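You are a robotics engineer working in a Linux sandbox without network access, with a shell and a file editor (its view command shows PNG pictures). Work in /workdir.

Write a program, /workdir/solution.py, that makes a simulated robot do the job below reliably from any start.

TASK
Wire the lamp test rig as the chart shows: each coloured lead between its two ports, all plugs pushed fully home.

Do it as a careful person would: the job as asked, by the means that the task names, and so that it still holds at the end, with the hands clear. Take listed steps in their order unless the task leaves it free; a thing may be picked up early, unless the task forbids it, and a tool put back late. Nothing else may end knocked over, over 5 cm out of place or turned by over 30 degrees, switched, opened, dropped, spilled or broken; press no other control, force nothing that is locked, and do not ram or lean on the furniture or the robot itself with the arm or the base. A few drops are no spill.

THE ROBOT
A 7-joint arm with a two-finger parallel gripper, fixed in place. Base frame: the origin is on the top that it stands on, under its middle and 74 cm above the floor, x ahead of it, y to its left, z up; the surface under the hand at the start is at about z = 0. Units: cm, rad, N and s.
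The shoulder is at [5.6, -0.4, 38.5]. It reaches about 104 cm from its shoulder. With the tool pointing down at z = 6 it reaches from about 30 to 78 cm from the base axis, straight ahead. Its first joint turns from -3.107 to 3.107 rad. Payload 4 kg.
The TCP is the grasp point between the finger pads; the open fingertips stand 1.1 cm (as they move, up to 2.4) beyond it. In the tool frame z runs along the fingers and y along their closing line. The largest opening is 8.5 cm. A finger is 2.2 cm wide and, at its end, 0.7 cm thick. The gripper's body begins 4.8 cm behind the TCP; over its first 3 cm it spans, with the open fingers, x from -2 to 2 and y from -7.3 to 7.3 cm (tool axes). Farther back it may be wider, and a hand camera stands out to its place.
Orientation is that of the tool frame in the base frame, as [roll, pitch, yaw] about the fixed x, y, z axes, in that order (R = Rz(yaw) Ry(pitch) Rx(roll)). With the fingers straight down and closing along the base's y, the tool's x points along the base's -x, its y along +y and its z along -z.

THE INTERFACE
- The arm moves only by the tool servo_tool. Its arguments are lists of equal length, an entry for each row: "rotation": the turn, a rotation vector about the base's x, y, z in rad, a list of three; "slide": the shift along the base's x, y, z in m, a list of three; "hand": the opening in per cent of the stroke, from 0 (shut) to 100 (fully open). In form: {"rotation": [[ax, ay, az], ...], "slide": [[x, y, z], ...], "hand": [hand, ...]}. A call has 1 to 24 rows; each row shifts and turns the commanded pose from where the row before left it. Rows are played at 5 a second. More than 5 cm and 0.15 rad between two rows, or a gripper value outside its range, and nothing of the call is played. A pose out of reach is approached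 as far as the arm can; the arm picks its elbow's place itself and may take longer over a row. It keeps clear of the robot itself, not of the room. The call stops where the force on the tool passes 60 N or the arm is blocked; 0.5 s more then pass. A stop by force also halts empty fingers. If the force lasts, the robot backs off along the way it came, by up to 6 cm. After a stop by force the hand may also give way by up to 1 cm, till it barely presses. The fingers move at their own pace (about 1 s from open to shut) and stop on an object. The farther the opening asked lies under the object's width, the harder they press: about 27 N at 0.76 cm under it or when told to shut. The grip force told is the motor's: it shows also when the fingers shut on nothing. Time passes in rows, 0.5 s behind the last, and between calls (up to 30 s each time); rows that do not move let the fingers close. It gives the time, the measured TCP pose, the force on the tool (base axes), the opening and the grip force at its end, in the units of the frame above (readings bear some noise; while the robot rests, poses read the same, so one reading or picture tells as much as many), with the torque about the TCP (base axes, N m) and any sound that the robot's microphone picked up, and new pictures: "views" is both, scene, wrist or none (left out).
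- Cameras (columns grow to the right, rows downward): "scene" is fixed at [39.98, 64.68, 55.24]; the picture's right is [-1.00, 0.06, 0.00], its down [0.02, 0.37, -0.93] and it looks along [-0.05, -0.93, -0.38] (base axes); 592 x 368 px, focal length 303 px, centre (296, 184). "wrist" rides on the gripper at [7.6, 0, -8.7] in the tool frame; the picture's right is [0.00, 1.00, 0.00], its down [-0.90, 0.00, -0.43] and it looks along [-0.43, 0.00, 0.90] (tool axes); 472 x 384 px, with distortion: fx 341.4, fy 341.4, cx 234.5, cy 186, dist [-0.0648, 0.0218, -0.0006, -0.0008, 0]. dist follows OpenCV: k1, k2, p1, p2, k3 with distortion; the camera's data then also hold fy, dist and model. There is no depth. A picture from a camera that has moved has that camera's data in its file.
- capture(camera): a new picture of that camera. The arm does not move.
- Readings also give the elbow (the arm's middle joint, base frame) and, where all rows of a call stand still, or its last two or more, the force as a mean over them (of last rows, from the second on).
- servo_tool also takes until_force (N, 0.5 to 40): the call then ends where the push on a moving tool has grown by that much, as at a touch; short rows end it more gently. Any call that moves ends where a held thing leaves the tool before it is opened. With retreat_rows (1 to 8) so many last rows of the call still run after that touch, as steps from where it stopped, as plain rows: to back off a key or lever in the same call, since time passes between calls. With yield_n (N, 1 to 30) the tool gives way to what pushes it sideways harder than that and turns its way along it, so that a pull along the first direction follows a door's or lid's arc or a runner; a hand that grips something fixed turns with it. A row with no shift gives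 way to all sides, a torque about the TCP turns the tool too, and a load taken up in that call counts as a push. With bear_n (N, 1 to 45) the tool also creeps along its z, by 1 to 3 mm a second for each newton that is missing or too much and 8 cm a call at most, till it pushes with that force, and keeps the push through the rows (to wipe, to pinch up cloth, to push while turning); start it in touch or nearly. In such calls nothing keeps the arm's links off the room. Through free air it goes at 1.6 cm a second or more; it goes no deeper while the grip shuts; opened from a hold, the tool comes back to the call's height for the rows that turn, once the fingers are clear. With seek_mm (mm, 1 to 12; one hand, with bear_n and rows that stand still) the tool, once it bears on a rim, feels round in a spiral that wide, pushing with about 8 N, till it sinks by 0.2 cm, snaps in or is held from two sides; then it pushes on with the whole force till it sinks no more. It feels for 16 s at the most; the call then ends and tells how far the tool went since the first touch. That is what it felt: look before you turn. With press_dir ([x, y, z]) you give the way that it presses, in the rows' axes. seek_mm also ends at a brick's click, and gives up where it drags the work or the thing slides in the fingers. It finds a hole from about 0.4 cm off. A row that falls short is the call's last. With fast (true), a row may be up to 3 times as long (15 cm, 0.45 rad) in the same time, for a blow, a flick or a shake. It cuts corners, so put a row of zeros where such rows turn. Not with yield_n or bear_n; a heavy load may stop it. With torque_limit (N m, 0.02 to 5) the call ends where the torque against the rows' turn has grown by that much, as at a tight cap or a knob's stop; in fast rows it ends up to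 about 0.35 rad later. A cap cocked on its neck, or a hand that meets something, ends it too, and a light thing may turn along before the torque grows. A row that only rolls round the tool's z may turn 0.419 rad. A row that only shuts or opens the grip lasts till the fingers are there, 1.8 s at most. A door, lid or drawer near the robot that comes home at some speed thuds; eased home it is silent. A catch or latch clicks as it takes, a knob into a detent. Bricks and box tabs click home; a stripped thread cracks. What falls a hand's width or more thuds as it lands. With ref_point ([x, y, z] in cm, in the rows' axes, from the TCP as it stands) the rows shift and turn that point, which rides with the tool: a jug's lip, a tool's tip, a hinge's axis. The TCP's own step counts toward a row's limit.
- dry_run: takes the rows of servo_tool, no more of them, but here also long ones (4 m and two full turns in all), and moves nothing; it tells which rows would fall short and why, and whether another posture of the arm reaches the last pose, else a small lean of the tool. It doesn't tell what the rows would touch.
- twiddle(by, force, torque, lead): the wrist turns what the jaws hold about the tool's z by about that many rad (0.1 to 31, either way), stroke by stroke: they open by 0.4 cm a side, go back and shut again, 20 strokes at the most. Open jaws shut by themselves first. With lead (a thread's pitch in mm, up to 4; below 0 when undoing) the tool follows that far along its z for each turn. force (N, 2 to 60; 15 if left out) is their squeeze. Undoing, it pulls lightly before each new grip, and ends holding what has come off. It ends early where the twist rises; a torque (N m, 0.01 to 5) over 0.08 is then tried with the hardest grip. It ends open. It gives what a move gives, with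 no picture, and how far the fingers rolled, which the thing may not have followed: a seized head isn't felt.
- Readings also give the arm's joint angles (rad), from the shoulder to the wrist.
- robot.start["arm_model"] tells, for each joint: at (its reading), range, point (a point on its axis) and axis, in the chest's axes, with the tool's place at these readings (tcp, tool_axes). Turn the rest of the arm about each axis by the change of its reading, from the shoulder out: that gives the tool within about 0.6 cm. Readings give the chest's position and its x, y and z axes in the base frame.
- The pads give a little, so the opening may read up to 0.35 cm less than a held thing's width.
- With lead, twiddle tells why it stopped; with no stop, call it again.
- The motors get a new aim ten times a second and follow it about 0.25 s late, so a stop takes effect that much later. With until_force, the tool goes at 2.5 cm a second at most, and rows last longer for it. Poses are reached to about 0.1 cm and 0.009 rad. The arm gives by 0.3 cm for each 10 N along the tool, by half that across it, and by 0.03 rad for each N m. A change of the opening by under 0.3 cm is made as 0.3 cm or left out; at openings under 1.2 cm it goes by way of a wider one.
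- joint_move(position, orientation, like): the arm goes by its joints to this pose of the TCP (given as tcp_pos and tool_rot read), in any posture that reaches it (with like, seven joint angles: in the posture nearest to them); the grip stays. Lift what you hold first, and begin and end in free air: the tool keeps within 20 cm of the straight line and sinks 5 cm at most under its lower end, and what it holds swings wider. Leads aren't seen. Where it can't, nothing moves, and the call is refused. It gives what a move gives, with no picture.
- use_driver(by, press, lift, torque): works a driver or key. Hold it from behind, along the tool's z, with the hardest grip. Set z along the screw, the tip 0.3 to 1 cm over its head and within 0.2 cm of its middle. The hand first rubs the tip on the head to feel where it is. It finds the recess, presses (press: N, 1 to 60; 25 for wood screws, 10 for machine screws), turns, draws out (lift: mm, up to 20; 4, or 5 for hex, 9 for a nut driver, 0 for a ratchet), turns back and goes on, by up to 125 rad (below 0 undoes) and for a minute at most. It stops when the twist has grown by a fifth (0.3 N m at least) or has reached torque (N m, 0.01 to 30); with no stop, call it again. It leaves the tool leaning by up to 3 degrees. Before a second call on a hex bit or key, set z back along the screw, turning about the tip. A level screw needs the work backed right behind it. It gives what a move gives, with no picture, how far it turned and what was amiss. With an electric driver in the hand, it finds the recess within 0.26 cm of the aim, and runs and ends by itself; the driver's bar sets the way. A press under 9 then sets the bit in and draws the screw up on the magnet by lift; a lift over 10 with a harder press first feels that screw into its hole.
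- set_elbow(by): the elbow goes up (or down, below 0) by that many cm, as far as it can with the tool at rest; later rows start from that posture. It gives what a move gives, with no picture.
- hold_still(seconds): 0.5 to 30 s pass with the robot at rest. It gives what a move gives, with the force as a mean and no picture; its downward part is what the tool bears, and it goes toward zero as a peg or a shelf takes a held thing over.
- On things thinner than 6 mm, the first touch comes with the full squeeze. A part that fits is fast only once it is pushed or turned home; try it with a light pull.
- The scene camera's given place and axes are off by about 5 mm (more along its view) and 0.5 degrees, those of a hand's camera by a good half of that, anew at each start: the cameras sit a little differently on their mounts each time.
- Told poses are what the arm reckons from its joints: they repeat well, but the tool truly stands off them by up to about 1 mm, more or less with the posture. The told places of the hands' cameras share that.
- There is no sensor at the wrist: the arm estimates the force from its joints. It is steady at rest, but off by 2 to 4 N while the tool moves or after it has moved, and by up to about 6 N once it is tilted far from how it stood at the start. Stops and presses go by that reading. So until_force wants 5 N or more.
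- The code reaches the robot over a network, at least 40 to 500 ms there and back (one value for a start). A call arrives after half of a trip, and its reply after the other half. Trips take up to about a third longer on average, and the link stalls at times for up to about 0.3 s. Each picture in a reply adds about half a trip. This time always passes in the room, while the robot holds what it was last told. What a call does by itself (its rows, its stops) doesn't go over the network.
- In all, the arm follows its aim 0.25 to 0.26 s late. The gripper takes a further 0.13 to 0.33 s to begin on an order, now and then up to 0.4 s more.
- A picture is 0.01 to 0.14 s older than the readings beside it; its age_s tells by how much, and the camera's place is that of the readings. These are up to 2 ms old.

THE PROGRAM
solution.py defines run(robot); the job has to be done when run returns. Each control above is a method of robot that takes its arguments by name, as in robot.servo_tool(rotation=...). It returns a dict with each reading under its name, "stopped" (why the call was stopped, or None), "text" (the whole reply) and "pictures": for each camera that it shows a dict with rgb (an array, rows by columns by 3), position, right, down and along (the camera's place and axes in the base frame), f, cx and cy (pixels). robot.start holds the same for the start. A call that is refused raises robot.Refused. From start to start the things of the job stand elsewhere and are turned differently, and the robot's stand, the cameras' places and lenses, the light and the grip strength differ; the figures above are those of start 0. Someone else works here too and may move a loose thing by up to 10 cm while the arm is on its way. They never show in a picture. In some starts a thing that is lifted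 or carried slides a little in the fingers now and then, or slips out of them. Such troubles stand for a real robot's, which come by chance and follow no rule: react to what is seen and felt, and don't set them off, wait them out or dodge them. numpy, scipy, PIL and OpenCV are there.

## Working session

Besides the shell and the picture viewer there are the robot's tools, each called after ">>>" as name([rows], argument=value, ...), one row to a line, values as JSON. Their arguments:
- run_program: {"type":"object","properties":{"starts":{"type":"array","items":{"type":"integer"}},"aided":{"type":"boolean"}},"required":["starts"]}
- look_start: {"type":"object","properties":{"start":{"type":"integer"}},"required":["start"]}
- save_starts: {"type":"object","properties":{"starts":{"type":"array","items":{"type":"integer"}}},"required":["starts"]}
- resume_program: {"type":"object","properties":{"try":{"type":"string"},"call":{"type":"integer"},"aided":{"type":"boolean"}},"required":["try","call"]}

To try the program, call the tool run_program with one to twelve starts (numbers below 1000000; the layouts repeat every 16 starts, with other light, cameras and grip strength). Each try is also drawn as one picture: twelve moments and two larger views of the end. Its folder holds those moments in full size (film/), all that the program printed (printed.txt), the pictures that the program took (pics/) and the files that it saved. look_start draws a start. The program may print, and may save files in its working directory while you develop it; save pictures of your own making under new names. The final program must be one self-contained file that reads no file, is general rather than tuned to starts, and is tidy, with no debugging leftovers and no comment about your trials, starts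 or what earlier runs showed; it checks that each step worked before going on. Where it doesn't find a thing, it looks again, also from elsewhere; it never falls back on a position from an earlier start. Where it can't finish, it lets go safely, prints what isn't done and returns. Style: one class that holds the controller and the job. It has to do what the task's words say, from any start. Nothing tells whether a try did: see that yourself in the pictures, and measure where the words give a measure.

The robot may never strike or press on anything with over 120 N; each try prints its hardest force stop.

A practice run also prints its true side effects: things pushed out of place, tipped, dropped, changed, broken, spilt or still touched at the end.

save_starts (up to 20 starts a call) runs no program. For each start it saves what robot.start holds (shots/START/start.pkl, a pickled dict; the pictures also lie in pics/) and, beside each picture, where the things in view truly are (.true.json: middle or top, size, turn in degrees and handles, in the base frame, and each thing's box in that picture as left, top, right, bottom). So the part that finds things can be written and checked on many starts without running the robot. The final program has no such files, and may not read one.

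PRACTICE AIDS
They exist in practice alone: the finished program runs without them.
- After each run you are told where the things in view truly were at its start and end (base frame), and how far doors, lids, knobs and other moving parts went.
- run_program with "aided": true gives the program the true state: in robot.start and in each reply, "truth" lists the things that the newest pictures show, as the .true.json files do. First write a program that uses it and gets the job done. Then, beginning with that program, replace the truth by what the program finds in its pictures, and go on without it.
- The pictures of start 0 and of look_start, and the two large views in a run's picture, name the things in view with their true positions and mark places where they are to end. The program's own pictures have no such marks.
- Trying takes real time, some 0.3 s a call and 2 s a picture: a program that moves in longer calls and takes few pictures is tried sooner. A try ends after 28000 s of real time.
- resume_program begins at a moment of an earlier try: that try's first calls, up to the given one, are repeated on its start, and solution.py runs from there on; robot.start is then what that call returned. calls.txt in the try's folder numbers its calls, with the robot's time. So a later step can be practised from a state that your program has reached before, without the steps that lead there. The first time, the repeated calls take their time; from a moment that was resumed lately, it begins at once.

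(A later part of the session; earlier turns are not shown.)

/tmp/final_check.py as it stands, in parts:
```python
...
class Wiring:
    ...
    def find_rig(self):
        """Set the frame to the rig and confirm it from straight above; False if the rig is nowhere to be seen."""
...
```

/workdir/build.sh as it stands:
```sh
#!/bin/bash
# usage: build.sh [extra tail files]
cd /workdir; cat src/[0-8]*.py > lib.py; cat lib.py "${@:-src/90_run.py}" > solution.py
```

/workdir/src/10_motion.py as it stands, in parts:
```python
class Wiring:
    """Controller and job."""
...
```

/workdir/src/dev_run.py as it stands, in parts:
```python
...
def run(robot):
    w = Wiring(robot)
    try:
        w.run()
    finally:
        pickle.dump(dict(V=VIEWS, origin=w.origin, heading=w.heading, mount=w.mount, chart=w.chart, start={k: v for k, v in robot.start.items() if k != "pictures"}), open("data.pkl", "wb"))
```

```bash
cd /workdir && python - <<'EOF'
s=open('src/dev_run.py').read()
s=s.replace('''    w = Wiring(robot)
    try:
        w.run()''','''    robot.start["pictures"]["scene"]["rgb"] = np.full_like(robot.start["pictures"]["scene"]["rgb"], 120)
    w = Wiring(robot)
    try:
        ok = w.find_rig(); print("found", ok, w.origin, w.heading, w.reading["t"])''')
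open('src/dev_blind.py','w').write(s)
EOF
./build.sh src/dev_blind.py
```

```text
(no output)
```

>>> run_program(starts=[0,1,4,6,7,12])

```text
start 0: the program ran to its end; ended at 15 s after 6 calls; force stops 0; side effects: none; picture: runs/035_start0/film.png
truly, at the start (base frame, cm): red test lead middle [59.0, -14.2, 0.3]; red banana plug middle [59.0, -32.4, 0.7], turned 12.0 degrees; red banana plug middle [59.0, 3.9, 0.7], turned 6.0 degrees; yellow test lead middle [51.0, -17.0, 0.3]; yellow banana plug middle [50.5, 1.1, 0.7], turned -32.0 degrees; green test lead middle [66.1, -13.1, 0.3]; green banana plug middle [66.5, -31.2, 0.7], turned -21.0 degrees; green banana plug middle [65.8, 5.0, 0.7], turned -51.0 degrees; blue test lead middle [55.5, -16.8, 0.3]; blue banana plug middle [55.6, -34.9, 0.7], turned -168.0 degrees; blue banana plug middle [55.4, 1.3, 0.7], turned -170.0 degrees; black test lead middle [64.1, -19.9, 0.3]; black banana plug middle [63.9, -38.0, 0.7], turned -23.0 degrees; black banana plug middle [64.2, -1.7, 0.7], turned -52.0 degrees; wiring chart middle [24.9, -17.9, 15.4], turned 95.0 degrees; address label middle [40.5, -52.5, 7.5], turned 90.0 degrees
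truly, at the end (base frame, cm): red test lead middle [59.0, -14.2, 0.3]; red banana plug middle [59.0, -32.4, 0.7], turned 12.0 degrees; red banana plug middle [59.0, 3.9, 0.7], turned 6.0 degrees; yellow test lead middle [51.0, -17.0, 0.3]; yellow banana plug middle [51.5, -35.2, 0.7], turned -169.0 degrees; yellow banana plug middle [50.5, 1.1, 0.7], turned -32.0 degrees; green test lead middle [66.1, -13.1, 0.3]; green banana plug middle [66.5, -31.2, 0.7], turned -21.0 degrees; green banana plug middle [65.8, 5.0, 0.7], turned -51.0 degrees; blue test lead middle [55.5, -16.8, 0.3]; blue banana plug middle [55.6, -34.9, 0.7], turned -168.0 degrees; blue banana plug middle [55.4, 1.3, 0.7], turned -170.0 degrees; black test lead middle [64.1, -19.9, 0.3]; black banana plug middle [63.9, -38.0, 0.7], turned -23.0 degrees; black banana plug middle [64.2, -1.7, 0.7], turned -52.0 degrees; wiring chart middle [24.9, -17.9, 15.4], turned 95.0 degrees
found True [ 48.33 -15.59   0.  ] -0.0015926535897980987 14.9

start 1: the program ran to its end; ended at 15 s after 6 calls; force stops 0; side effects: none; picture: runs/035_start1/film.png
truly, at the start (base frame, cm): red test lead middle [16.4, 60.0, 0.3]; red banana plug middle [29.2, 47.1, 0.7], turned 57.0 degrees; red banana plug middle [3.5, 72.8, 0.7], turned 51.0 degrees; yellow test lead middle [9.8, 56.2, 0.3]; yellow banana plug middle [22.2, 43.0, 0.7], turned -128.0 degrees; yellow banana plug middle [-2.6, 69.5, 0.7], turned 10.0 degrees; green test lead middle [22.0, 65.8, 0.3]; green banana plug middle [34.9, 53.0, 0.7], turned 23.0 degrees; green banana plug middle [9.0, 78.5, 0.7], turned -6.0 degrees; blue test lead middle [19.2, 52.5, 0.3]; blue banana plug middle [31.1, 38.9, 0.7], turned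 -128.0 degrees; blue banana plug middle [7.3, 66.2, 0.7], turned -129.0 degrees; black test lead middle [22.9, 60.0, 0.3]; black banana plug middle [35.9, 47.3, 0.7], turned 23.0 degrees; black banana plug middle [9.9, 72.7, 0.7], turned -6.0 degrees; copper wire reel middle [41.3, 40.7, 1.6], turned 135.0 degrees
truly, at the end (base frame, cm): red test lead middle [16.4, 60.0, 0.3]; red banana plug middle [29.2, 47.1, 0.7], turned 57.0 degrees; red banana plug middle [3.5, 72.8, 0.7], turned 51.0 degrees; yellow test lead middle [9.8, 56.2, 0.3]; yellow banana plug middle [22.2, 43.0, 0.7], turned -128.0 degrees; yellow banana plug middle [-2.6, 69.5, 0.7], turned 10.0 degrees; green test lead middle [22.0, 65.8, 0.3]; green banana plug middle [34.9, 53.0, 0.7], turned 23.0 degrees; green banana plug middle [9.0, 78.5, 0.7], turned -6.0 degrees; blue test lead middle [19.2, 52.5, 0.3]; blue banana plug middle [31.1, 38.9, 0.7], turned -128.0 degrees; blue banana plug middle [7.3, 66.2, 0.7], turned -129.0 degrees; black test lead middle [22.9, 60.0, 0.3]; black banana plug middle [35.9, 47.3, 0.7], turned 23.0 degrees; black banana plug middle [9.9, 72.7, 0.7], turned -6.0 degrees; wiring chart middle [-6.4, 35.4, 15.4], turned 131.0 degrees
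found True [10.18 51.6   0.  ] 0.7884073464102008 14.6

start 4: the program ran to its end; ended at 15 s after 7 calls; force stops 0; side effects: none; picture: runs/035_start4/film.png
truly, at the start (base frame, cm): red test lead middle [54.6, 30.8, 0.4]; red banana plug middle [58.5, 13.2, 0.7], turned 33.0 degrees; red banana plug middle [54.0, 48.9, 0.7], turned -166.0 degrees; yellow test lead middle [47.9, 31.3, 0.4]; yellow banana plug middle [53.8, 14.5, 1.0], turned -14.0 degrees; yellow banana plug middle [46.4, 49.3, 0.7], turned -174.0 degrees; green test lead middle [62.1, 29.8, 0.3]; green banana plug middle [61.5, 11.7, 0.7], turned -26.0 degrees; green banana plug middle [62.6, 47.9, 0.7], turned -49.0 degrees; blue test lead middle [48.9, 23.8, 0.3]; blue banana plug middle [46.4, 5.8, 0.7], turned -167.0 degrees; blue banana plug middle [51.5, 41.7, 0.7], turned -154.0 degrees; black test lead middle [55.2, 23.9, 0.3]; black banana plug middle [52.9, 6.0, 0.7], turned -29.0 degrees; black banana plug middle [57.7, 41.9, 0.7], turned -32.0 degrees; wiring chart middle [20.1, 31.8, 15.4], turned 82.0 degrees
truly, at the end (base frame, cm): red test lead middle [54.6, 30.8, 0.4]; red banana plug middle [58.5, 13.2, 0.7], turned 33.0 degrees; red banana plug middle [54.0, 48.9, 0.7], turned -166.0 degrees; yellow test lead middle [47.9, 31.3, 0.4]; yellow banana plug middle [53.8, 14.5, 1.0], turned -14.0 degrees; yellow banana plug middle [46.4, 49.3, 0.7], turned -174.0 degrees; green test lead middle [62.1, 29.8, 0.3]; green banana plug middle [61.5, 11.7, 0.7], turned -26.0 degrees; green banana plug middle [62.6, 47.9, 0.7], turned -49.0 degrees; blue test lead middle [48.9, 23.8, 0.3]; blue banana plug middle [46.4, 5.8, 0.7], turned -167.0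 degrees; blue banana plug middle [51.5, 41.7, 0.7], turned -154.0 degrees; black test lead middle [55.2, 23.9, 0.3]; black banana plug middle [52.9, 6.0, 0.7], turned -29.0 degrees; black banana plug middle [57.7, 41.9, 0.7], turned -32.0 degrees; wiring chart middle [20.1, 31.8, 15.4], turned 82.0 degrees
found True [43.56 28.98  0.  ] -0.0015926535897980987 15.0

start 6: the program ran to its end; ended at 29 s after 15 calls; force stops 0; side effects: none; picture: runs/035_start6/film.png
truly, at the start (base frame, cm): red test lead middle [16.4, 60.0, 0.3]; red banana plug middle [29.2, 47.1, 0.7], turned 57.0 degrees; red banana plug middle [3.5, 72.8, 0.7], turned 51.0 degrees; yellow test lead middle [13.3, 52.9, 0.3]; yellow banana plug middle [25.7, 39.7, 0.7], turned -127.0 degrees; yellow banana plug middle [0.8, 66.1, 0.7], turned 10.0 degrees; green test lead middle [24.2, 63.9, 0.3]; green banana plug middle [37.0, 51.0, 0.7], turned 22.0 degrees; green banana plug middle [11.4, 76.8, 0.7], turned -7.0 degrees; blue test lead middle [15.2, 55.7, 0.3]; blue banana plug middle [27.6, 42.5, 0.7], turned -126.0 degrees; blue banana plug middle [2.8, 69.0, 0.7], turned -127.0 degrees; black test lead middle [23.3, 59.3, 0.3]; black banana plug middle [36.1, 46.4, 0.7], turned 22.0 degrees; black banana plug middle [10.5, 72.2, 0.7], turned -7.0 degrees; wiring chart middle [-5.9, 37.9, 15.4], turned 135.0 degrees
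truly, at the end (base frame, cm): red test lead middle [16.4, 60.0, 0.3]; red banana plug middle [29.2, 47.1, 0.7], turned 57.0 degrees; red banana plug middle [3.5, 72.8, 0.7], turned 51.0 degrees; yellow test lead middle [13.3, 52.9, 0.3]; yellow banana plug middle [25.7, 39.7, 0.7], turned -127.0 degrees; yellow banana plug middle [0.8, 66.1, 0.7], turned 10.0 degrees; green test lead middle [24.2, 63.9, 0.3]; green banana plug middle [37.0, 51.0, 0.7], turned 22.0 degrees; green banana plug middle [11.4, 76.8, 0.7], turned -7.0 degrees; blue test lead middle [15.2, 55.7, 0.3]; blue banana plug middle [27.6, 42.5, 0.7], turned -126.0 degrees; blue banana plug middle [2.8, 69.0, 0.7], turned -127.0 degrees; black test lead middle [23.3, 59.3, 0.3]; black banana plug middle [36.1, 46.4, 0.7], turned 22.0 degrees; black banana plug middle [10.5, 72.2, 0.7], turned -7.0 degrees; wiring chart middle [-5.9, 37.9, 15.4], turned 135.0 degrees
found True [10.44 51.57  0.  ] 0.8084073464102005 29.3

start 7: the program ran to its end; ended at 14 s after 6 calls; force stops 0; side effects: none; picture: runs/035_start7/film.png
truly, at the start (base frame, cm): red test lead middle [14.2, 59.0, 0.3]; red banana plug middle [32.3, 59.0, 0.7], turned 102.0 degrees; red banana plug middle [-3.9, 59.0, 0.7], turned 96.0 degrees; yellow test lead middle [19.3, 51.2, 0.3]; yellow banana plug middle [37.4, 50.3, 0.7], turned -83.0 degrees; yellow banana plug middle [1.2, 52.1, 0.7], turned 54.0 degrees; green test lead middle [13.0, 65.9, 0.3]; green banana plug middle [31.1, 66.1, 0.7], turned 68.0 degrees; blue test lead middle [13.9, 55.1, 0.3]; blue banana plug middle [32.0, 55.1, 0.7], turned -79.0 degrees; blue banana plug middle [-4.3, 55.2, 0.7], turned -80.0 degrees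; black test lead middle [17.7, 62.1, 0.3]; black banana plug middle [35.9, 62.1, 0.7], turned 65.0 degrees; black banana plug middle [-0.5, 62.1, 0.7], turned 37.0 degrees; wiring chart middle [18.0, 30.3, 15.4], turned 180.0 degrees; address label middle [52.5, 40.5, 7.5], turned 180.0 degrees
truly, at the end (base frame, cm): red test lead middle [14.2, 59.0, 0.3]; red banana plug middle [32.3, 59.0, 0.7], turned 102.0 degrees; red banana plug middle [-3.9, 59.0, 0.7], turned 96.0 degrees; yellow test lead middle [19.3, 51.2, 0.3]; yellow banana plug middle [37.4, 50.3, 0.7], turned -83.0 degrees; yellow banana plug middle [1.2, 52.1, 0.7], turned 54.0 degrees; green test lead middle [13.0, 65.9, 0.3]; green banana plug middle [31.1, 66.1, 0.7], turned 68.0 degrees; green banana plug middle [-5.2, 65.7, 0.7], turned 39.0 degrees; blue test lead middle [13.9, 55.1, 0.3]; blue banana plug middle [32.0, 55.1, 0.7], turned -79.0 degrees; blue banana plug middle [-4.3, 55.2, 0.7], turned -80.0 degrees; black test lead middle [17.7, 62.1, 0.3]; black banana plug middle [35.9, 62.1, 0.7], turned 65.0 degrees; black banana plug middle [-0.5, 62.1, 0.7], turned 37.0 degrees; wiring chart middle [18.0, 30.3, 15.4], turned 180.0 degrees
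found True [15.56 48.31  0.  ] 1.5784073464101995 13.5

start 12: the program ran to its end; ended at 15 s after 6 calls; force stops 0; side effects: none; picture: runs/035_start12/film.png
truly, at the start (base frame, cm): red test lead middle [43.4, 32.8, 0.3]; red banana plug middle [56.3, 20.0, 0.7], turned 45.0 degrees; red banana plug middle [30.5, 45.6, 0.7], turned 44.0 degrees; yellow test lead middle [39.6, 26.8, 0.3]; yellow banana plug middle [52.0, 13.5, 0.7], turned -128.0 degrees; yellow banana plug middle [27.2, 40.0, 0.7], turned 10.0 degrees; green test lead middle [50.6, 36.8, 0.3]; green banana plug middle [62.8, 23.4, 0.7], turned 20.0 degrees; green banana plug middle [38.3, 50.2, 0.7], turned -9.0 degrees; blue test lead middle [46.9, 25.4, 0.3]; blue banana plug middle [60.1, 13.0, 0.7], turned -122.0 degrees; blue banana plug middle [33.7, 37.9, 0.7], turned -123.0 degrees; black test lead middle [50.7, 30.1, 0.3]; black banana plug middle [63.2, 16.9, 0.7], turned 21.0 degrees; black banana plug middle [38.1, 43.2, 0.7], turned -8.0 degrees
truly, at the end (base frame, cm): red test lead middle [43.4, 32.8, 0.3]; red banana plug middle [56.3, 20.0, 0.7], turned 45.0 degrees; red banana plug middle [30.5, 45.6, 0.7], turned 44.0 degrees; yellow test lead middle [39.6, 26.8, 0.3]; yellow banana plug middle [52.0, 13.5, 0.7], turned -128.0 degrees; yellow banana plug middle [27.2, 40.0, 0.7], turned 10.0 degrees; green test lead middle [50.6, 36.8, 0.3]; green banana plug middle [62.8, 23.4, 0.7], turned 20.0 degrees; green banana plug middle [38.3, 50.2, 0.7], turned -9.0 degrees; blue test lead middle [46.9, 25.4, 0.3]; blue banana plug middle [60.1, 13.0, 0.7], turned -122.0 degrees; blue banana plug middle [33.7, 37.9, 0.7], turned -123.0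 degrees; black test lead middle [50.7, 30.1, 0.3]; black banana plug middle [63.2, 16.9, 0.7], turned 21.0 degrees; black banana plug middle [38.1, 43.2, 0.7], turned -8.0 degrees; wiring chart middle [25.9, 5.9, 15.4], turned 134.0 degrees
found True [38.32 23.43  0.  ] 0.7884073464102008 15.1
```

```bash
cd /workdir && for d in runs/035_*; do echo $d; cat $d/log.txt | cut -c1-150; done
```

```text
runs/035_start0
[1 #1] spot 0.27
[9 #2] spot 0.60
[15 #3] settle 0.84
runs/035_start1
[1 #1] spot 0.26
[8 #2] spot 0.62
[15 #3] settle 0.84
runs/035_start12
[2 #1] spot 0.36
[8 #2] spot 0.78
[15 #3] settle 0.78
runs/035_start4
[1 #1] spot 0.27
[9 #2] spot 0.69
[15 #3] settle 0.84
runs/035_start6
[1 #1] spot 0.26
[6 #2] spot 0.50
[6 #2] swing refused
[29 #3] settle 0.77
runs/035_start7
[1 #1] spot 0.27
[8 #2] spot 0.66
[14 #3] settle 0.82
```

```bash
cd /workdir && ./build.sh src/dev_run.py
```

```text
(no output)
```

>>> run_program(starts=[128,129,130,131,135,136,140,142,143,152,156,168])

```text
start 128: the program ran to its end; ended at 918 s after 377 calls; force stops 0; side effects: none; picture: runs/036_start128/film.png
truly, at the start (base frame, cm): red test lead middle [59.0, -14.2, 0.3]; red banana plug middle [59.0, -32.4, 0.7], turned 12.0 degrees; red banana plug middle [59.0, 3.9, 0.7], turned 6.0 degrees; yellow test lead middle [51.0, -17.0, 0.3]; yellow banana plug middle [51.5, -35.2, 0.7], turned -169.0 degrees; yellow banana plug middle [50.5, 1.1, 0.7], turned -32.0 degrees; green test lead middle [66.1, -13.1, 0.3]; green banana plug middle [66.5, -31.2, 0.7], turned -21.0 degrees; green banana plug middle [65.8, 5.0, 0.7], turned -51.0 degrees; blue test lead middle [55.5, -16.8, 0.3]; blue banana plug middle [55.6, -34.9, 0.7],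 turned -168.0 degrees; blue banana plug middle [55.4, 1.3, 0.7], turned -170.0 degrees; black test lead middle [64.1, -19.9, 0.3]; black banana plug middle [63.9, -38.0, 0.7], turned -23.0 degrees; black banana plug middle [64.2, -1.7, 0.7], turned -52.0 degrees
truly, at the end (base frame, cm): red test lead middle [59.1, -31.5, 2.3]; red banana plug middle [49.5, -35.7, 4.2], turned -113.0 degrees; red banana plug middle [49.5, -26.9, 4.2], turned 117.0 degrees; yellow test lead middle [58.4, -14.4, 3.1]; yellow banana plug middle [49.5, -22.7, 4.2], turned 79.0 degrees; yellow banana plug middle [49.6, -9.3, 4.2], turned 90.0 degrees; green test lead middle [59.2, -3.4, 2.3]; green banana plug middle [49.6, -5.1, 4.2], turned 22.0 degrees; green banana plug middle [49.6, -0.5, 4.2], turned 86.0 degrees; blue test lead middle [56.6, -8.7, 2.4]; blue banana plug middle [49.6, -18.1, 4.2], turned -90.0 degrees; blue banana plug middle [49.6, 3.7, 4.2], turned 90.0 degrees; black test lead middle [58.0, -23.4, 2.5]; black banana plug middle [49.6, -31.5, 4.2], turned -126.0 degrees; black banana plug middle [49.6, -13.9, 4.2], turned 80.0 degrees; wiring chart middle [24.9, -17.9, 15.4], turned 95.0 degrees
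Done: all leads are wired as the chart shows, and all plugs are home.

start 129: the program ran to its end; ended at 1641 s after 634 calls; force stops 0; side effects: none; picture: runs/036_start129/film.png
truly, at the start (base frame, cm): red test lead middle [16.4, 60.0, 0.3]; red banana plug middle [29.2, 47.1, 0.7], turned 57.0 degrees; red banana plug middle [3.5, 72.8, 0.7], turned 51.0 degrees; yellow test lead middle [9.8, 56.2, 0.3]; yellow banana plug middle [22.2, 43.0, 0.7], turned -128.0 degrees; yellow banana plug middle [-2.6, 69.5, 0.7], turned 10.0 degrees; green test lead middle [22.0, 65.8, 0.3]; green banana plug middle [34.9, 53.0, 0.7], turned 23.0 degrees; green banana plug middle [9.0, 78.5, 0.7], turned -6.0 degrees; blue test lead middle [19.2, 52.5, 0.3]; blue banana plug middle [31.1, 38.9, 0.7], turned -128.0 degrees; blue banana plug middle [7.3, 66.2, 0.7], turned -129.0 degrees; black test lead middle [22.9, 60.0, 0.3]; black banana plug middle [35.9, 47.3, 0.7], turned 23.0 degrees; black banana plug middle [9.9, 72.7, 0.7], turned -6.0 degrees; address label middle [30.4, 19.8, 7.5], turned 135.0 degrees
truly, at the end (base frame, cm): red test lead middle [28.8, 47.9, 2.5]; red banana plug middle [24.9, 38.1, 4.2], turned -64.0 degrees; red banana plug middle [18.7, 44.3, 4.2], turned -28.0 degrees; yellow test lead middle [13.4, 57.5, 3.6]; yellow banana plug middle [15.7, 47.3, 4.2], turned 135.0 degrees; yellow banana plug middle [6.2, 56.8, 4.2], turned 136.0 degrees; green test lead middle [9.8, 66.2, 3.2]; green banana plug middle [3.3, 59.7, 4.2], turned 149.0 degrees; green banana plug middle [0.0, 63.0, 4.2], turned -32.0 degrees; blue test lead middle [10.8, 61.8, 3.8]; blue banana plug middle [12.5, 50.6, 4.2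], turned -153.0 degrees; blue banana plug middle [-2.9, 65.9, 4.2], turned 134.0 degrees; black test lead middle [21.3, 54.0, 4.0]; black banana plug middle [21.9, 41.1, 4.2], turned -53.0 degrees; black banana plug middle [9.5, 53.6, 4.2], turned 140.0 degrees; wiring chart middle [-6.4, 35.4, 15.4], turned 131.0 degrees
Done: all leads are wired as the chart shows, and all plugs are home.

start 130: the program ran to its end; ended at 863 s after 343 calls; force stops 0; side effects: none; picture: runs/036_start130/film.png
truly, at the start (base frame, cm): red test lead middle [59.0, -14.2, 0.3]; red banana plug middle [59.0, -32.4, 0.7], turned 12.0 degrees; red banana plug middle [59.0, 3.9, 0.7], turned 6.0 degrees; yellow test lead middle [51.5, -13.6, 0.3]; yellow banana plug middle [50.5, -31.7, 0.7], turned -174.0 degrees; yellow banana plug middle [52.4, 4.5, 0.7], turned -36.0 degrees; green test lead middle [66.1, -15.4, 0.3]; green banana plug middle [66.0, -33.6, 0.7], turned -23.0 degrees; green banana plug middle [66.3, 2.7, 0.7], turned -52.0 degrees; blue test lead middle [55.5, -19.0, 0.3]; blue banana plug middle [55.4, -37.2, 0.7], turned -169.0 degrees; blue banana plug middle [55.7, -0.9, 0.7], turned -171.0 degrees; black test lead middle [62.2, -19.2, 0.3]; black banana plug middle [62.0, -37.3, 0.7], turned -23.0 degrees; black banana plug middle [62.4, -1.0, 0.7], turned -53.0 degrees
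truly, at the end (base frame, cm): red test lead middle [59.3, -31.5, 3.2]; red banana plug middle [49.5, -35.7, 4.2], turned -90.0 degrees; red banana plug middle [49.5, -26.9, 4.2], turned -152.0 degrees; yellow test lead middle [56.8, -16.2, 3.6]; yellow banana plug middle [49.5, -22.7, 4.2], turned -104.0 degrees; yellow banana plug middle [49.5, -9.3, 4.2], turned -87.0 degrees; green test lead middle [59.2, -3.4, 2.3]; green banana plug middle [49.5, -5.1, 4.2], turned -47.0 degrees; green banana plug middle [49.5, -0.5, 4.2], turned 67.0 degrees; blue test lead middle [56.5, -8.7, 2.2]; blue banana plug middle [49.5, -18.1, 4.2], turned -106.0 degrees; blue banana plug middle [49.5, 3.7, 4.2], turned 90.0 degrees; black test lead middle [58.5, -22.1, 4.1]; black banana plug middle [49.5, -31.5, 4.2], turned 104.0 degrees; black banana plug middle [49.5, -13.9, 4.2], turned 175.0 degrees; wiring chart middle [25.7, -18.1, 15.4], turned 84.0 degrees
Done: all leads are wired as the chart shows, and all plugs are home.

start 131: the program ran to its end; ended at 1002 s after 400 calls; force stops 0; side effects: none; picture: runs/036_start131/film.png
truly, at the start (base frame, cm): red test lead middle [16.4, 60.0, 0.3]; red banana plug middle [29.2, 47.1, 0.7], turned 57.0 degrees; red banana plug middle [3.5, 72.8, 0.7], turned 51.0 degrees; yellow test lead middle [14.7, 52.6, 0.3]; yellow banana plug middle [27.4, 39.6, 0.7], turned -126.0 degrees; yellow banana plug middle [2.0, 65.6, 0.7], turned 11.0 degrees; green test lead middle [21.8, 65.9, 0.3]; green banana plug middle [34.5, 52.9, 0.7], turned 22.0 degrees; green banana plug middle [9.1, 78.9, 0.7], turned -8.0 degrees; blue test lead middle [16.9, 55.1, 0.3]; blue banana plug middle [29.7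, 42.3, 0.7], turned -165.0 degrees; blue banana plug middle [4.0, 67.9, 0.7], turned -136.0 degrees; black test lead middle [22.8, 59.4, 0.3]; black banana plug middle [35.4, 46.4, 0.7], turned 21.0 degrees; black banana plug middle [10.2, 72.5, 0.7], turned -8.0 degrees; wiring chart middle [-9.8, 35.5, 15.4], turned 140.0 degrees
truly, at the end (base frame, cm): red test lead middle [28.8, 47.8, 2.3]; red banana plug middle [24.9, 38.1, 4.2], turned 156.0 degrees; red banana plug middle [18.7, 44.3, 4.2], turned -128.0 degrees; yellow test lead middle [16.0, 59.4, 2.5]; yellow banana plug middle [15.7, 47.3, 4.2], turned -47.0 degrees; yellow banana plug middle [6.2, 56.8, 4.2], turned 118.0 degrees; green test lead middle [8.8, 67.8, 2.3]; green banana plug middle [3.3, 59.7, 4.2], turned 2.0 degrees; green banana plug middle [0.0, 63.0, 4.2], turned 126.0 degrees; blue test lead middle [10.8, 62.1, 2.4]; blue banana plug middle [12.5, 50.5, 4.2], turned 137.0 degrees; blue banana plug middle [-2.9, 65.9, 4.2], turned 135.0 degrees; black test lead middle [22.0, 53.4, 2.4]; black banana plug middle [21.9, 41.1, 4.2], turned -74.0 degrees; black banana plug middle [9.5, 53.5, 4.2], turned 122.0 degrees; wiring chart middle [-9.8, 35.5, 15.4], turned 140.0 degrees
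Done: all leads are wired as the chart shows, and all plugs are home.

start 135: the program ran to its end; ended at 902 s after 376 calls; force stops 0; side effects: none; picture: runs/036_start135/film.png
truly, at the start (base frame, cm): red test lead middle [14.2, 59.0, 0.3]; red banana plug middle [32.3, 59.0, 0.7], turned 102.0 degrees; red banana plug middle [-3.9, 59.0, 0.7], turned 96.0 degrees; yellow test lead middle [19.3, 51.2, 0.3]; yellow banana plug middle [37.4, 50.3, 0.7], turned -83.0 degrees; yellow banana plug middle [1.2, 52.1, 0.7], turned 54.0 degrees; green test lead middle [13.0, 65.9, 0.3]; green banana plug middle [31.1, 66.1, 0.7], turned 68.0 degrees; green banana plug middle [-5.2, 65.7, 0.7], turned 39.0 degrees; blue test lead middle [13.9, 55.1, 0.3]; blue banana plug middle [32.0, 55.1, 0.7], turned -79.0 degrees; blue banana plug middle [-4.3, 55.2, 0.7], turned -80.0 degrees; black test lead middle [17.7, 62.1, 0.3]; black banana plug middle [35.9, 62.1, 0.7], turned 65.0 degrees; black banana plug middle [-0.5, 62.1, 0.7], turned 37.0 degrees; wiring chart middle [18.0, 30.3, 15.4], turned 180.0 degrees
truly, at the end (base frame, cm): red test lead middle [31.5, 59.1, 2.2]; red banana plug middle [35.7, 49.6, 4.2], turned -156.0 degrees; red banana plug middle [26.9, 49.6, 4.2], turned -124.0 degrees; yellow test lead middle [15.8, 58.1, 2.3]; yellow banana plug middle [22.7, 49.6, 4.2], turned -5.0 degrees; yellow banana plug middle [9.3, 49.6, 4.2], turned 0.0 degrees; green test lead middle [3.3, 59.2, 2.3]; green banana plug middle [5.1, 49.6, 4.2], turned 156.0 degrees; green banana plug middle [0.5, 49.6, 4.2], turned -170.0 degrees; blue test lead middle [8.7, 56.2, 2.1]; blue banana plug middle [18.1, 49.6, 4.2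], turned 179.0 degrees; blue banana plug middle [-3.7, 49.6, 4.2], turned 180.0 degrees; black test lead middle [23.4, 57.8, 2.2]; black banana plug middle [31.5, 49.6, 4.2], turned -31.0 degrees; black banana plug middle [13.9, 49.6, 4.2], turned 177.0 degrees; wiring chart middle [18.0, 30.3, 15.4], turned 180.0 degrees
Done: all leads are wired as the chart shows, and all plugs are home.

start 136: the program ran to its end; ended at 1397 s after 596 calls; force stops 0; side effects: none; picture: runs/036_start136/film.png
truly, at the start (base frame, cm): red test lead middle [15.7, 60.9, 0.3]; red banana plug middle [28.6, 48.1, 0.7], turned 45.0 degrees; red banana plug middle [2.8, 73.6, 0.7], turned 44.0 degrees; yellow test lead middle [14.1, 52.3, 0.3]; yellow banana plug middle [27.0, 39.5, 0.7], turned -126.0 degrees; yellow banana plug middle [1.2, 65.1, 0.7], turned 12.0 degrees; green test lead middle [21.2, 66.6, 0.3]; green banana plug middle [33.9, 53.7, 0.7], turned 22.0 degrees; green banana plug middle [8.5, 79.6, 0.7], turned -7.0 degrees; blue test lead middle [19.5, 55.2, 0.3]; blue banana plug middle [32.4, 42.4, 0.7], turned -115.0 degrees; blue banana plug middle [6.6, 68.0, 0.7], turned -124.0 degrees; black test lead middle [19.6, 62.2, 0.3]; black banana plug middle [32.6, 49.6, 0.7], turned 23.0 degrees; black banana plug middle [6.6, 74.9, 0.7], turned -6.0 degrees; wiring chart middle [-8.4, 36.2, 15.4], turned 139.0 degrees
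truly, at the end (base frame, cm): red test lead middle [27.8, 48.7, 2.7]; red banana plug middle [24.9, 38.1, 4.2], turned 135.0 degrees; red banana plug middle [18.7, 44.3, 4.2], turned 135.0 degrees; yellow test lead middle [15.0, 59.9, 2.5]; yellow banana plug middle [15.7, 47.3, 4.2], turned -47.0 degrees; yellow banana plug middle [6.2, 56.8, 4.2], turned 61.0 degrees; green test lead middle [9.3, 67.4, 2.7]; green banana plug middle [3.3, 59.7, 4.2], turned 135.0 degrees; green banana plug middle [0.0, 63.0, 4.2], turned 135.0 degrees; blue test lead middle [10.8, 63.0, 2.5]; blue banana plug middle [12.5, 50.5, 4.2], turned -111.0 degrees; blue banana plug middle [-3.0, 65.9, 4.2], turned 135.0 degrees; black test lead middle [22.9, 52.1, 2.8]; black banana plug middle [22.0, 41.1, 4.2], turned -152.0 degrees; black banana plug middle [9.5, 53.5, 4.2], turned 129.0 degrees; wiring chart middle [-8.4, 36.2, 15.4], turned 139.0 degrees
Done: all leads are wired as the chart shows, and all plugs are home.

start 140: the program ran to its end; ended at 859 s after 359 calls; force stops 0; side effects: none; picture: runs/036_start140/film.png
truly, at the start (base frame, cm): red test lead middle [43.4, 32.8, 0.3]; red banana plug middle [56.3, 20.0, 0.7], turned 45.0 degrees; red banana plug middle [30.5, 45.6, 0.7], turned 44.0 degrees; yellow test lead middle [39.6, 26.8, 0.3]; yellow banana plug middle [52.0, 13.5, 0.7], turned -128.0 degrees; yellow banana plug middle [27.2, 40.0, 0.7], turned 10.0 degrees; green test lead middle [50.6, 36.8, 0.3]; green banana plug middle [62.8, 23.4, 0.7], turned 20.0 degrees; green banana plug middle [38.3, 50.2, 0.7], turned -9.0 degrees; blue test lead middle [46.9, 25.4, 0.3]; blue banana plug middle [60.1, 13.0,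 0.7], turned -122.0 degrees; blue banana plug middle [33.7, 37.9, 0.7], turned -123.0 degrees; black test lead middle [50.7, 30.1, 0.3]; black banana plug middle [63.2, 16.9, 0.7], turned 21.0 degrees; black banana plug middle [38.1, 43.2, 0.7], turned -8.0 degrees; address label middle [58.7, -8.5, 7.5], turned 135.0 degrees
truly, at the end (base frame, cm): red banana plug middle [53.2, 9.8, 4.2], turned -59.0 degrees; red banana plug middle [47.0, 16.0, 4.2], turned 135.0 degrees; yellow test lead middle [44.2, 30.6, 3.7]; yellow banana plug middle [44.0, 19.0, 4.2], turned 165.0 degrees; yellow banana plug middle [34.5, 28.5, 4.2], turned -42.0 degrees; green test lead middle [37.2, 39.5, 2.3]; green banana plug middle [31.6, 31.4, 4.2], turned 101.0 degrees; green banana plug middle [28.3, 34.7, 4.2], turned 17.0 degrees; blue test lead middle [38.9, 34.5, 2.1]; blue banana plug middle [40.8, 22.3, 4.2], turned -64.0 degrees; blue banana plug middle [25.3, 37.7, 4.2], turned 134.0 degrees; black test lead middle [50.3, 24.8, 2.6]; black banana plug middle [50.2, 12.8, 4.2], turned -90.0 degrees; black banana plug middle [37.8, 25.2, 4.2], turned -51.0 degrees; wiring chart middle [25.9, 5.9, 15.4], turned 134.0 degrees
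Done: all leads are wired as the chart shows, and all plugs are home.

start 142: the program ran to its end; ended at 1088 s after 391 calls; force stops 0; side effects: none; picture: runs/036_start142/film.png
truly, at the start (base frame, cm): red test lead middle [16.4, 60.0, 0.3]; red banana plug middle [29.2, 47.1, 0.7], turned 57.0 degrees; red banana plug middle [3.5, 72.8, 0.7], turned 51.0 degrees; yellow test lead middle [10.2, 54.6, 0.3]; yellow banana plug middle [23.0, 41.7, 0.7], turned -126.0 degrees; yellow banana plug middle [-2.6, 67.5, 0.7], turned 11.0 degrees; green test lead middle [21.2, 65.3, 0.3]; green banana plug middle [33.9, 52.3, 0.7], turned 22.0 degrees; green banana plug middle [8.6, 78.3, 0.7], turned -8.0 degrees; blue test lead middle [15.8, 55.6, 0.3]; blue banana plug middle [28.4, 42.5, 0.7], turned -125.0 degrees; blue banana plug middle [3.2, 68.7, 0.7], turned -126.0 degrees; black test lead middle [20.3, 61.9, 0.3]; black banana plug middle [32.8, 48.8, 0.7], turned 21.0 degrees; black banana plug middle [7.7, 75.0, 0.7], turned -8.0 degrees; copper wire reel middle [41.3, 40.7, 1.6], turned 135.0 degrees
truly, at the end (base frame, cm): red test lead middle [28.8, 47.7, 2.2]; red banana plug middle [24.9, 38.1, 4.2], turned -132.0 degrees; red banana plug middle [18.7, 44.3, 4.2], turned 136.0 degrees; yellow test lead middle [16.0, 59.4, 3.0]; yellow banana plug middle [15.7, 47.3, 4.2], turned -25.0 degrees; yellow banana plug middle [6.2, 56.8, 4.2], turned 135.0 degrees; green test lead middle [8.8, 67.8, 2.3]; green banana plug middle [3.3, 59.7, 4.2], turned -174.0 degrees; green banana plug middle [0.0, 63.0, 4.2], turned 125.0 degrees; blue test lead middle [10.6, 62.3, 2.3]; blue banana plug middle [12.5, 50.5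, 4.2], turned -159.0 degrees; blue banana plug middle [-3.0, 65.9, 4.2], turned 135.0 degrees; black test lead middle [22.0, 53.4, 2.3]; black banana plug middle [21.9, 41.1, 4.2], turned -57.0 degrees; black banana plug middle [9.5, 53.5, 4.2], turned -28.0 degrees; wiring chart middle [-4.7, 34.3, 15.4], turned 138.0 degrees
Done: all leads are wired as the chart shows, and all plugs are home.

start 143: the program ran to its end; ended at 1088 s after 420 calls; force stops 0; side effects: none; picture: runs/036_start143/film.png
truly, at the start (base frame, cm): red test lead middle [18.0, 45.1, 0.3]; red banana plug middle [30.4, 31.9, 0.7], turned -5.0 degrees; red banana plug middle [4.9, 57.7, 0.7], turned 17.0 degrees; yellow test lead middle [12.6, 53.6, 0.3]; yellow banana plug middle [25.9, 41.2, 0.7], turned -105.0 degrees; yellow banana plug middle [-0.8, 65.7, 0.7], turned 44.0 degrees; green test lead middle [24.3, 62.9, 0.3]; green banana plug middle [36.5, 49.5, 0.7], turned 20.0 degrees; green banana plug middle [12.0, 76.2, 0.7], turned -9.0 degrees; blue test lead middle [15.3, 58.8, 0.3]; blue banana plug middle [27.8, 45.8, 0.7], turned -125.0 degrees; blue banana plug middle [2.7, 71.9, 0.7], turned -126.0 degrees; black test lead middle [21.9, 58.3, 0.3]; black banana plug middle [34.7, 45.4, 0.7], turned 22.0 degrees; black banana plug middle [9.1, 71.1, 0.7], turned -7.0 degrees; address label middle [30.4, 19.8, 7.5], turned 135.0 degrees
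truly, at the end (base frame, cm): red test lead middle [23.3, 49.6, 2.9]; red banana plug middle [24.9, 38.1, 4.2], turned -51.0 degrees; red banana plug middle [18.7, 44.3, 4.2], turned 136.0 degrees; yellow test lead middle [16.0, 59.6, 2.1]; yellow banana plug middle [15.7, 47.3, 4.2], turned -94.0 degrees; yellow banana plug middle [6.2, 56.8, 4.2], turned 134.0 degrees; green test lead middle [8.9, 67.7, 2.3]; green banana plug middle [3.3, 59.7, 4.2], turned -18.0 degrees; green banana plug middle [0.0, 63.0, 4.2], turned 135.0 degrees; blue test lead middle [10.7, 60.8, 2.8]; blue banana plug middle [12.5, 50.5, 4.2], turned -25.0 degrees; blue banana plug middle [-2.9, 65.9, 4.2], turned 119.0 degrees; black test lead middle [22.1, 53.4, 2.5]; black banana plug middle [22.0, 41.1, 4.2], turned -8.0 degrees; black banana plug middle [9.5, 53.5, 4.2], turned 58.0 degrees; wiring chart middle [-9.9, 36.2, 15.4], turned 137.0 degrees
Done: all leads are wired as the chart shows, and all plugs are home.

start 152: the program ran to its end; ended at 1089 s after 433 calls; force stops 0; side effects: none; picture: runs/036_start152/film.png
truly, at the start (base frame, cm): red test lead middle [15.7, 60.9, 0.3]; red banana plug middle [28.6, 48.1, 0.7], turned 45.0 degrees; red banana plug middle [2.8, 73.6, 0.7], turned 44.0 degrees; yellow test lead middle [14.1, 52.3, 0.3]; yellow banana plug middle [27.0, 39.5, 0.7], turned -126.0 degrees; yellow banana plug middle [1.2, 65.1, 0.7], turned 12.0 degrees; green test lead middle [21.2, 66.6, 0.3]; green banana plug middle [33.9, 53.7, 0.7], turned 22.0 degrees; green banana plug middle [8.5, 79.6, 0.7], turned -7.0 degrees; blue test lead middle [19.5, 55.2, 0.3]; blue banana plug middle [32.4, 42.4, 0.7],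 turned -115.0 degrees; blue banana plug middle [6.6, 68.0, 0.7], turned -124.0 degrees; black test lead middle [19.6, 62.2, 0.3]; black banana plug middle [32.6, 49.6, 0.7], turned 23.0 degrees; black banana plug middle [6.6, 74.9, 0.7], turned -6.0 degrees; wiring chart middle [-8.4, 36.2, 15.4], turned 139.0 degrees
truly, at the end (base frame, cm): red test lead middle [26.6, 49.1, 3.1]; red banana plug middle [24.9, 38.1, 4.2], turned -47.0 degrees; red banana plug middle [18.7, 44.3, 4.2], turned -45.0 degrees; yellow test lead middle [17.2, 55.5, 3.4]; yellow banana plug middle [15.7, 47.3, 4.2], turned -47.0 degrees; yellow banana plug middle [6.3, 56.8, 4.2], turned 133.0 degrees; green test lead middle [8.8, 67.8, 2.3]; green banana plug middle [3.3, 59.7, 4.2], turned 130.0 degrees; green banana plug middle [0.0, 63.0, 4.2], turned -30.0 degrees; blue test lead middle [10.6, 62.1, 2.1]; blue banana plug middle [12.5, 50.5, 4.2], turned 150.0 degrees; blue banana plug middle [-3.0, 65.9, 4.2], turned 135.0 degrees; black test lead middle [22.5, 51.5, 3.0]; black banana plug middle [22.0, 41.1, 4.2], turned -130.0 degrees; black banana plug middle [9.5, 53.5, 4.2], turned 128.0 degrees; wiring chart middle [-8.4, 36.2, 15.4], turned 139.0 degrees
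Done: all leads are wired as the chart shows, and all plugs are home.

start 156: the program ran to its end; ended at 2018 s after 787 calls; force stops 0; side effects: none; picture: runs/036_start156/film.png
truly, at the start (base frame, cm): red test lead middle [43.4, 32.8, 0.3]; red banana plug middle [56.3, 20.0, 0.7], turned 45.0 degrees; red banana plug middle [30.5, 45.6, 0.7], turned 44.0 degrees; yellow test lead middle [39.6, 26.8, 0.3]; yellow banana plug middle [52.0, 13.5, 0.7], turned -128.0 degrees; yellow banana plug middle [27.2, 40.0, 0.7], turned 10.0 degrees; green test lead middle [50.6, 36.8, 0.3]; green banana plug middle [62.8, 23.4, 0.7], turned 20.0 degrees; green banana plug middle [38.3, 50.2, 0.7], turned -9.0 degrees; blue test lead middle [46.9, 25.4, 0.3]; blue banana plug middle [60.1, 13.0, 0.7], turned -122.0 degrees; blue banana plug middle [33.7, 37.9, 0.7], turned -123.0 degrees; black test lead middle [50.7, 30.1, 0.3]; black banana plug middle [63.2, 16.9, 0.7], turned 21.0 degrees; black banana plug middle [38.1, 43.2, 0.7], turned -8.0 degrees; address label middle [58.7, -8.5, 7.5], turned 135.0 degrees
truly, at the end (base frame, cm): red test lead middle [57.7, 16.5, 2.0]; red banana plug middle [53.2, 9.8, 4.2], turned -45.0 degrees; yellow test lead middle [45.4, 30.7, 2.2]; yellow banana plug middle [44.0, 19.0, 4.2], turned -126.0 degrees; yellow banana plug middle [34.5, 28.5, 4.2], turned -39.0 degrees; green test lead middle [37.4, 38.6, 6.8]; green banana plug middle [31.6, 31.4, 4.2], turned -48.0 degrees; green banana plug middle [28.3, 34.7, 4.2], turned -66.0 degrees; blue test lead middle [38.7, 34.2, 3.1]; blue banana plug middle [40.8, 22.3, 4.2], turned -49.0 degrees; blue banana plug middle [25.4,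 37.7, 4.2], turned 135.0 degrees; black test lead middle [44.8, 24.3, 4.0]; black banana plug middle [37.8, 25.2, 4.2], turned 135.0 degrees; wiring chart middle [25.9, 5.9, 15.4], turned 134.0 degrees
Done: all leads are wired as the chart shows, and all plugs are home.

start 168: the program ran to its end; ended at 1172 s after 462 calls; force stops 0; side effects: none; picture: runs/036_start168/film.png
truly, at the start (base frame, cm): red test lead middle [15.7, 60.9, 0.3]; red banana plug middle [28.6, 48.1, 0.7], turned 45.0 degrees; red banana plug middle [2.8, 73.6, 0.7], turned 44.0 degrees; yellow test lead middle [14.1, 52.3, 0.3]; yellow banana plug middle [27.0, 39.5, 0.7], turned -126.0 degrees; yellow banana plug middle [1.2, 65.1, 0.7], turned 12.0 degrees; green test lead middle [21.2, 66.6, 0.3]; green banana plug middle [33.9, 53.7, 0.7], turned 22.0 degrees; green banana plug middle [8.5, 79.6, 0.7], turned -7.0 degrees; blue test lead middle [19.5, 55.2, 0.3]; blue banana plug middle [32.4, 42.4, 0.7], turned -115.0 degrees; blue banana plug middle [6.6, 68.0, 0.7], turned -124.0 degrees; black test lead middle [19.6, 62.2, 0.3]; black banana plug middle [32.6, 49.6, 0.7], turned 23.0 degrees; black banana plug middle [6.6, 74.9, 0.7], turned -6.0 degrees; wiring chart middle [-8.4, 36.2, 15.4], turned 139.0 degrees
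truly, at the end (base frame, cm): red test lead middle [26.9, 49.0, 2.8]; red banana plug middle [24.9, 38.1, 4.2], turned 150.0 degrees; red banana plug middle [18.7, 44.3, 4.2], turned 132.0 degrees; yellow test lead middle [17.3, 54.9, 3.6]; yellow banana plug middle [15.7, 47.3, 4.2], turned -46.0 degrees; yellow banana plug middle [6.3, 56.8, 4.2], turned 125.0 degrees; green test lead middle [8.8, 67.9, 2.3]; green banana plug middle [3.3, 59.7, 4.2], turned 135.0 degrees; green banana plug middle [0.0, 63.0, 4.2], turned 135.0 degrees; blue test lead middle [10.7, 62.0, 2.3]; blue banana plug middle [12.5, 50.5, 4.2], turned -60.0 degrees; blue banana plug middle [-2.9, 65.9, 4.2], turned 134.0 degrees; black test lead middle [22.9, 51.3, 2.6]; black banana plug middle [22.0, 41.1, 4.2], turned -76.0 degrees; black banana plug middle [9.5, 53.5, 4.2], turned 131.0 degrees; wiring chart middle [-8.4, 36.2, 15.4], turned 139.0 degrees
Done: all leads are wired as the chart shows, and all plugs are home.
```

```bash
cd /workdir; python sm.py '036_*' | cut -c1-240
```

```text
036_start128 home [-1.46 -0.   -0.  ] [0.03 0.02 0.03] margin 1.02 
  #11 yel6(2,17,-1.5;0.84) roll [ 1.41 16.8   1.51  0.    0.3   0.  rolled [ 5.   16.83  0.94 -0.    0.3  -0 yel6 
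  #18 yel3(4,-20,1.0;0.87) park yel3 blu4 blu9 bla5 bla1 red0 
  #53 red2(12,9,-1.4;0.78) park red2 gre8 
  #67 gre7(17,-12,1.7;0.87) OK gaps {6: -0.03, 3: -0.03, 4: -0.03, 9: - 
  filled 10 t=918
036_start129 home [-1.43 -0.    0.  ] [0.05 0.05 0.02] margin 0.71 
  #11 yel3(3,-14,1.6;0.83) pull take failed -0.05 0.00 no take 
  #13 yel6(4,22,-1.5;0.88) park yel6 
  #26 yel3(2,-16,0.7;0.83) park yel3 blu4 blu9 bla5 bla1 red0 
  #59 red2(12,9,-1.4;0.71) pull 
  #64 gre8(18,20,-1.5;0.87) park 
  #67 red2(12,7,-1.4;0.70) stop(F 12,9,0.7) park stop(F 14,7,6.9) stop(F 14,7,6.7) 
  #70 red2(15,5,-1.3;0.71) park red2 gre8 
  #84 gre7(19,-11,1.8;0.87) OK absent 6 gaps {6: 1.2, 3: -0.03, 4: -0.03, 9: -0. 
  #95 yel6(7,-2,0.4;0.72) pull gaps {3: -0.0, 4: 0.03, 9: 0.06, 5: 0.09 anew yellow 3 park yel3 
  #115 yel6(14,10,-1.1;0.82) park 
  #119 yel6(12,12,-1.1;0.86) OK gaps {4: -0.0, 9: 0.03, 5: 0.09, 1: -0.0 
  filled 10 t=1641
036_start130 home [-1.51  0.02 -0.06] [0.09 0.06 0.08] margin 0.69 yel6 
  #16 yel3(2,-17,0.9;0.76) pull yel3 blu4 blu9 bla5 bla1 red0 red2 gre8 
  #58 gre7(17,-12,1.7;0.86) OK gaps {6: -0.03, 3: -0.03, 4: -0.06, 9: - 
  filled 10 t=863
036_start131 home [-1.52 -0.   -0.04] [0.11 0.01 0.07] margin 0.62 yel3 
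  #16 yel6(4,17,-1.1;0.89) WEAK#18 park stop( the held thing left th 4,17,1.9) fell 
  #20 yel6(3,18,-1.0;0.88) pull yel6 blu4 blu9 bla5 bla1 red0 
  #52 red2(12,9,-1.4;0.77) park stop(F 15,2,0.5) red2 
  #62 gre8(19,20,-1.6;0.87) pull gre8 
  #69 gre7(18,-12,1.7;0.87) OK gaps {3: -0.03, 6: -0.03, 4: -0.06, 9: 0 
  filled 10 t=1002
036_start135 home [-1.42 -0.04  0.01] [0.08 0.04 0.05] margin 0.7 yel6 
  #16 yel3(2,-21,1.2;0.80) pull 
  #18 yel3(6,-13,0.8;0.81) park stop(F 17,-9,1.0) yel3 blu4 blu9 bla5 bla1 red0 
  #52 red2(11,9,-1.4;0.77) park red2 gre8 
  #66 gre7(17,-12,1.7;0.86) OK gaps {6: -0.06, 3: -0.03, 4: -0.0, 9: -0 
  filled 10 t=902
036_start136 home [-1.48 -0.   -0.02] [0.05 0.03 0.08] margin 0.83 yel3 
  #17 yel6(3,17,-0.9;0.85) pull yel6 blu4 blu9 bla5 bla1 
  #44 red0(11,-15,1.6;0.86) park stop( the held thing left th 11,-14,2.0) fell red0 
  #53 red2(12,8,-1.4;0.78) pull 
  #58 gre8(19,21,-1.6;0.87) pull 
  #63 gre8(15,15,-2.0;0.88) regrasp -0.20 [0.45 0.   0.   0.12 2.3   OK 
  #73 gre7(19,-11,1.7;0.87) OK gaps {3: -0.03, 6: -0.03, 4: -0.0, 9: -0 anew red 0 park 
  #91 red0(14,-22,0.7;0.89) OK gaps {3: -0.06, 6: -0.06, 4: -0.06, 9: - anew red 0 park red0 
  #114 red2(15,9,-1.4;0.82) OK gaps {3: -0.03, 6: -0.03, 4: 0.03, 9: -0 
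  filled 10 t=1397
036_start140 home [-1.44 -0.03  0.02] [0.11 0.04 0.06] margin 0.87 yel6 
  #16 yel3(2,-18,0.9;0.78) pull 
  #18 yel3(10,-12,0.7;0.82) pull yel3 blu4 blu9 bla5 bla1 red0 red2 gre8 
  #60 gre7(17,-12,1.7;0.87) OK gaps {6: -0.03, 3: -0.0, 4: -0.0, 9: -0. 
  filled 10 t=859
036_start142 home [-1.39 -0.02  0.03] [0.03 0.03 0.04] margin 0.97 
  #11 yel3(2,-15,1.6;0.84) roll [  1.6  -15.44   1.44   0.     0.2  rolled [  5.13 -15.48   1.12  -0.     0. yel6 
  #18 yel3(3,-18,0.9;0.85) park yel3 blu4 blu9 bla5 bla1 red0 
  #51 red2(12,9,-1.4;0.78) park stop(F 15,-0,0.6) red2 
  #60 gre8(18,20,-1.6;0.88) park gre8 
  #68 gre7(18,-11,1.7;0.87) OK gaps {6: -0.03, 3: -0.03, 4: -0.0, 9: -0 
  filled 10 t=1088
036_start143 home [-1.44 -0.02  0.01] [0.04 0.04 0.02] margin 1.06 red0 
  #16 red2(1,8,-1.3;0.81) pull red2 
  #23 yel3(4,-18,1.6;0.81) park 
  #26 yel3(10,-23,1.6;0.79) park yel3 
  #35 yel6(2,21,-1.0;0.89) pull stop(F 13,13,1.4) 
  #40 yel6(11,15,-0.8;0.82) park yel6 blu4 blu9 bla5 bla1 gre8 
  #74 gre7(17,-12,1.7;0.87) OK gaps {0: -0.0, 2: -0.0, 3: -0.03, 6: -0. 
  filled 10 t=1088
036_start152 home [-1.44  0.    0.02] [0.05 0.03 0.03] margin 0.75 yel3 
  #16 yel6(3,17,-0.9;0.85) pull yel6 blu4 blu9 bla5 bla1 
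  #43 red0(11,-15,1.6;0.87) stop(F 11,-15,0.9) take failed 0.59 1.00 no take red0 
  #51 red2(12,8,-1.4;0.79) park stop(F 14,4,7.4) 
  #55 red2(16,3,-1.6;0.80) stop(F 7,-7,7.3) stop(F 5,-10,7.3) park red2 
  #64 gre8(19,21,-1.5;0.88) pull 
  #66 gre8(15,15,-2.1;0.88) park gre8 
  #74 gre7(19,-11,1.8;0.88) OK gaps {3: -0.0, 6: 0.12, 4: -0.03, 9: -0. 
  filled 10 t=1089
036_start156 home [-1.4  -0.02  0.02] [0.06 0.04 0.05] margin 0.79 yel6 
  #16 yel3(2,-18,1.0;0.78) pull 
  #18 yel3(10,-12,0.6;0.81) pull yel3 blu4 blu9 bla5 bla1 
  #45 red0(11,-14,1.6;0.86) take failed 0.84 0.28 no take 
  #48 red0(10,-15,1.7;0.84) park stop(F 11,-16,6.6) stop(F 12,-16,6.3) stop(F 11,-16,8.4) stop(F 10,-15,9.9) snagged stop(F 10,-15,10.1) stop(F 9,-15,10.7) snagged 
  #52 red0(11,-16,1.7;0.77) park stop(F 9,-19,6.8) stop(F 10,-19,6.3) 
  #57 red0(10,-19,1.0;0.83) stop(F 10,-18,5.3) stop(F 10,-18,6.1) park stop(F 10,-19,6.6) stop(F 10,-19,6.5) stop(F 10,-18,10.5) stop(F 10,-17,12.2) snagged stop(F 9,-17,13.4) stop(F 9,-16,15.0) snagged stop(F 9,-15,14.5) stop(F 8,-15,15.4)
  #70 red0(10,12,-0.8;0.74) pull red0 gre8 
  #82 gre7(17,-12,1.7;0.87) OK absent 5 absent 1 gaps {6: -0.0, 3: -0.03, 4: -0.03, 9: -0 reseat 2 0.72 <18:17/0.86 21:19/0.89 24:23/0.96> MISS gaps {6: -0.03, 3: -0.03, 4: -0.0, 9: -0 reseat 2 0.72 <18:16/0.80 21:18/0.86 24:22/0.92> MISS g
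  #104 bla5(5,5,0.2;0.80) pull stop(F 10,3,8.5) stop(F 9,3,9.8) snagged stop(F 9,3,10.8) stop(F 8,3,11.7) snagged bla5 
  #114 bla1(3,-4,-1.5;0.79) pull stop(F 6,-15,0.6) take failed 0.37 0.00 no take 
  #116 bla1(6,-4,-1.8;0.77) stuck anew black 5 park bla1 
  #124 bla5(15,-5,2.4;0.76) OK gaps {6: -0.03, 3: -0.03, 4: 0.15, 9: 0. reseat 4 0.15 <21:18/1.50 24:21/1.51 27:22/1.53> MISS gaps {6: -0.0, 3: -0.03, 4: 0.03, 9: 0.0 
  filled 10 t=2018
036_start168 home [-1.38 -0.01  0.05] [0.04 0.01 0.03] margin 1.01 yel3 
  #17 yel6(3,17,-0.9;0.86) park yel6 blu4 blu9 bla5 bla1 
  #45 red0(11,-15,1.6;0.87) stop(F 11,-15,0.7) park stop(F 11,-17,0.6) red0 
  #54 red2(12,8,-1.4;0.75) pull 
  #59 red2(12,7,-1.4;0.69) park 
  #62 red2(16,3,-1.4;0.82) stop(F 7,-7,7.2) stop(F 6,-8,7.3) park 
  #66 red2(15,6,-1.6;0.89) stop(F 3,-11,3.6) OK 
  #71 gre8(19,21,-1.5;0.88) pull 
  #73 gre8(15,15,-2.1;0.88) park gre8 
  #81 gre7(20,-11,1.8;0.88) OK gaps {3: -0.0, 6: 0.06, 4: -0.03, 9: 0.0 
  filled 10 t=1171
```

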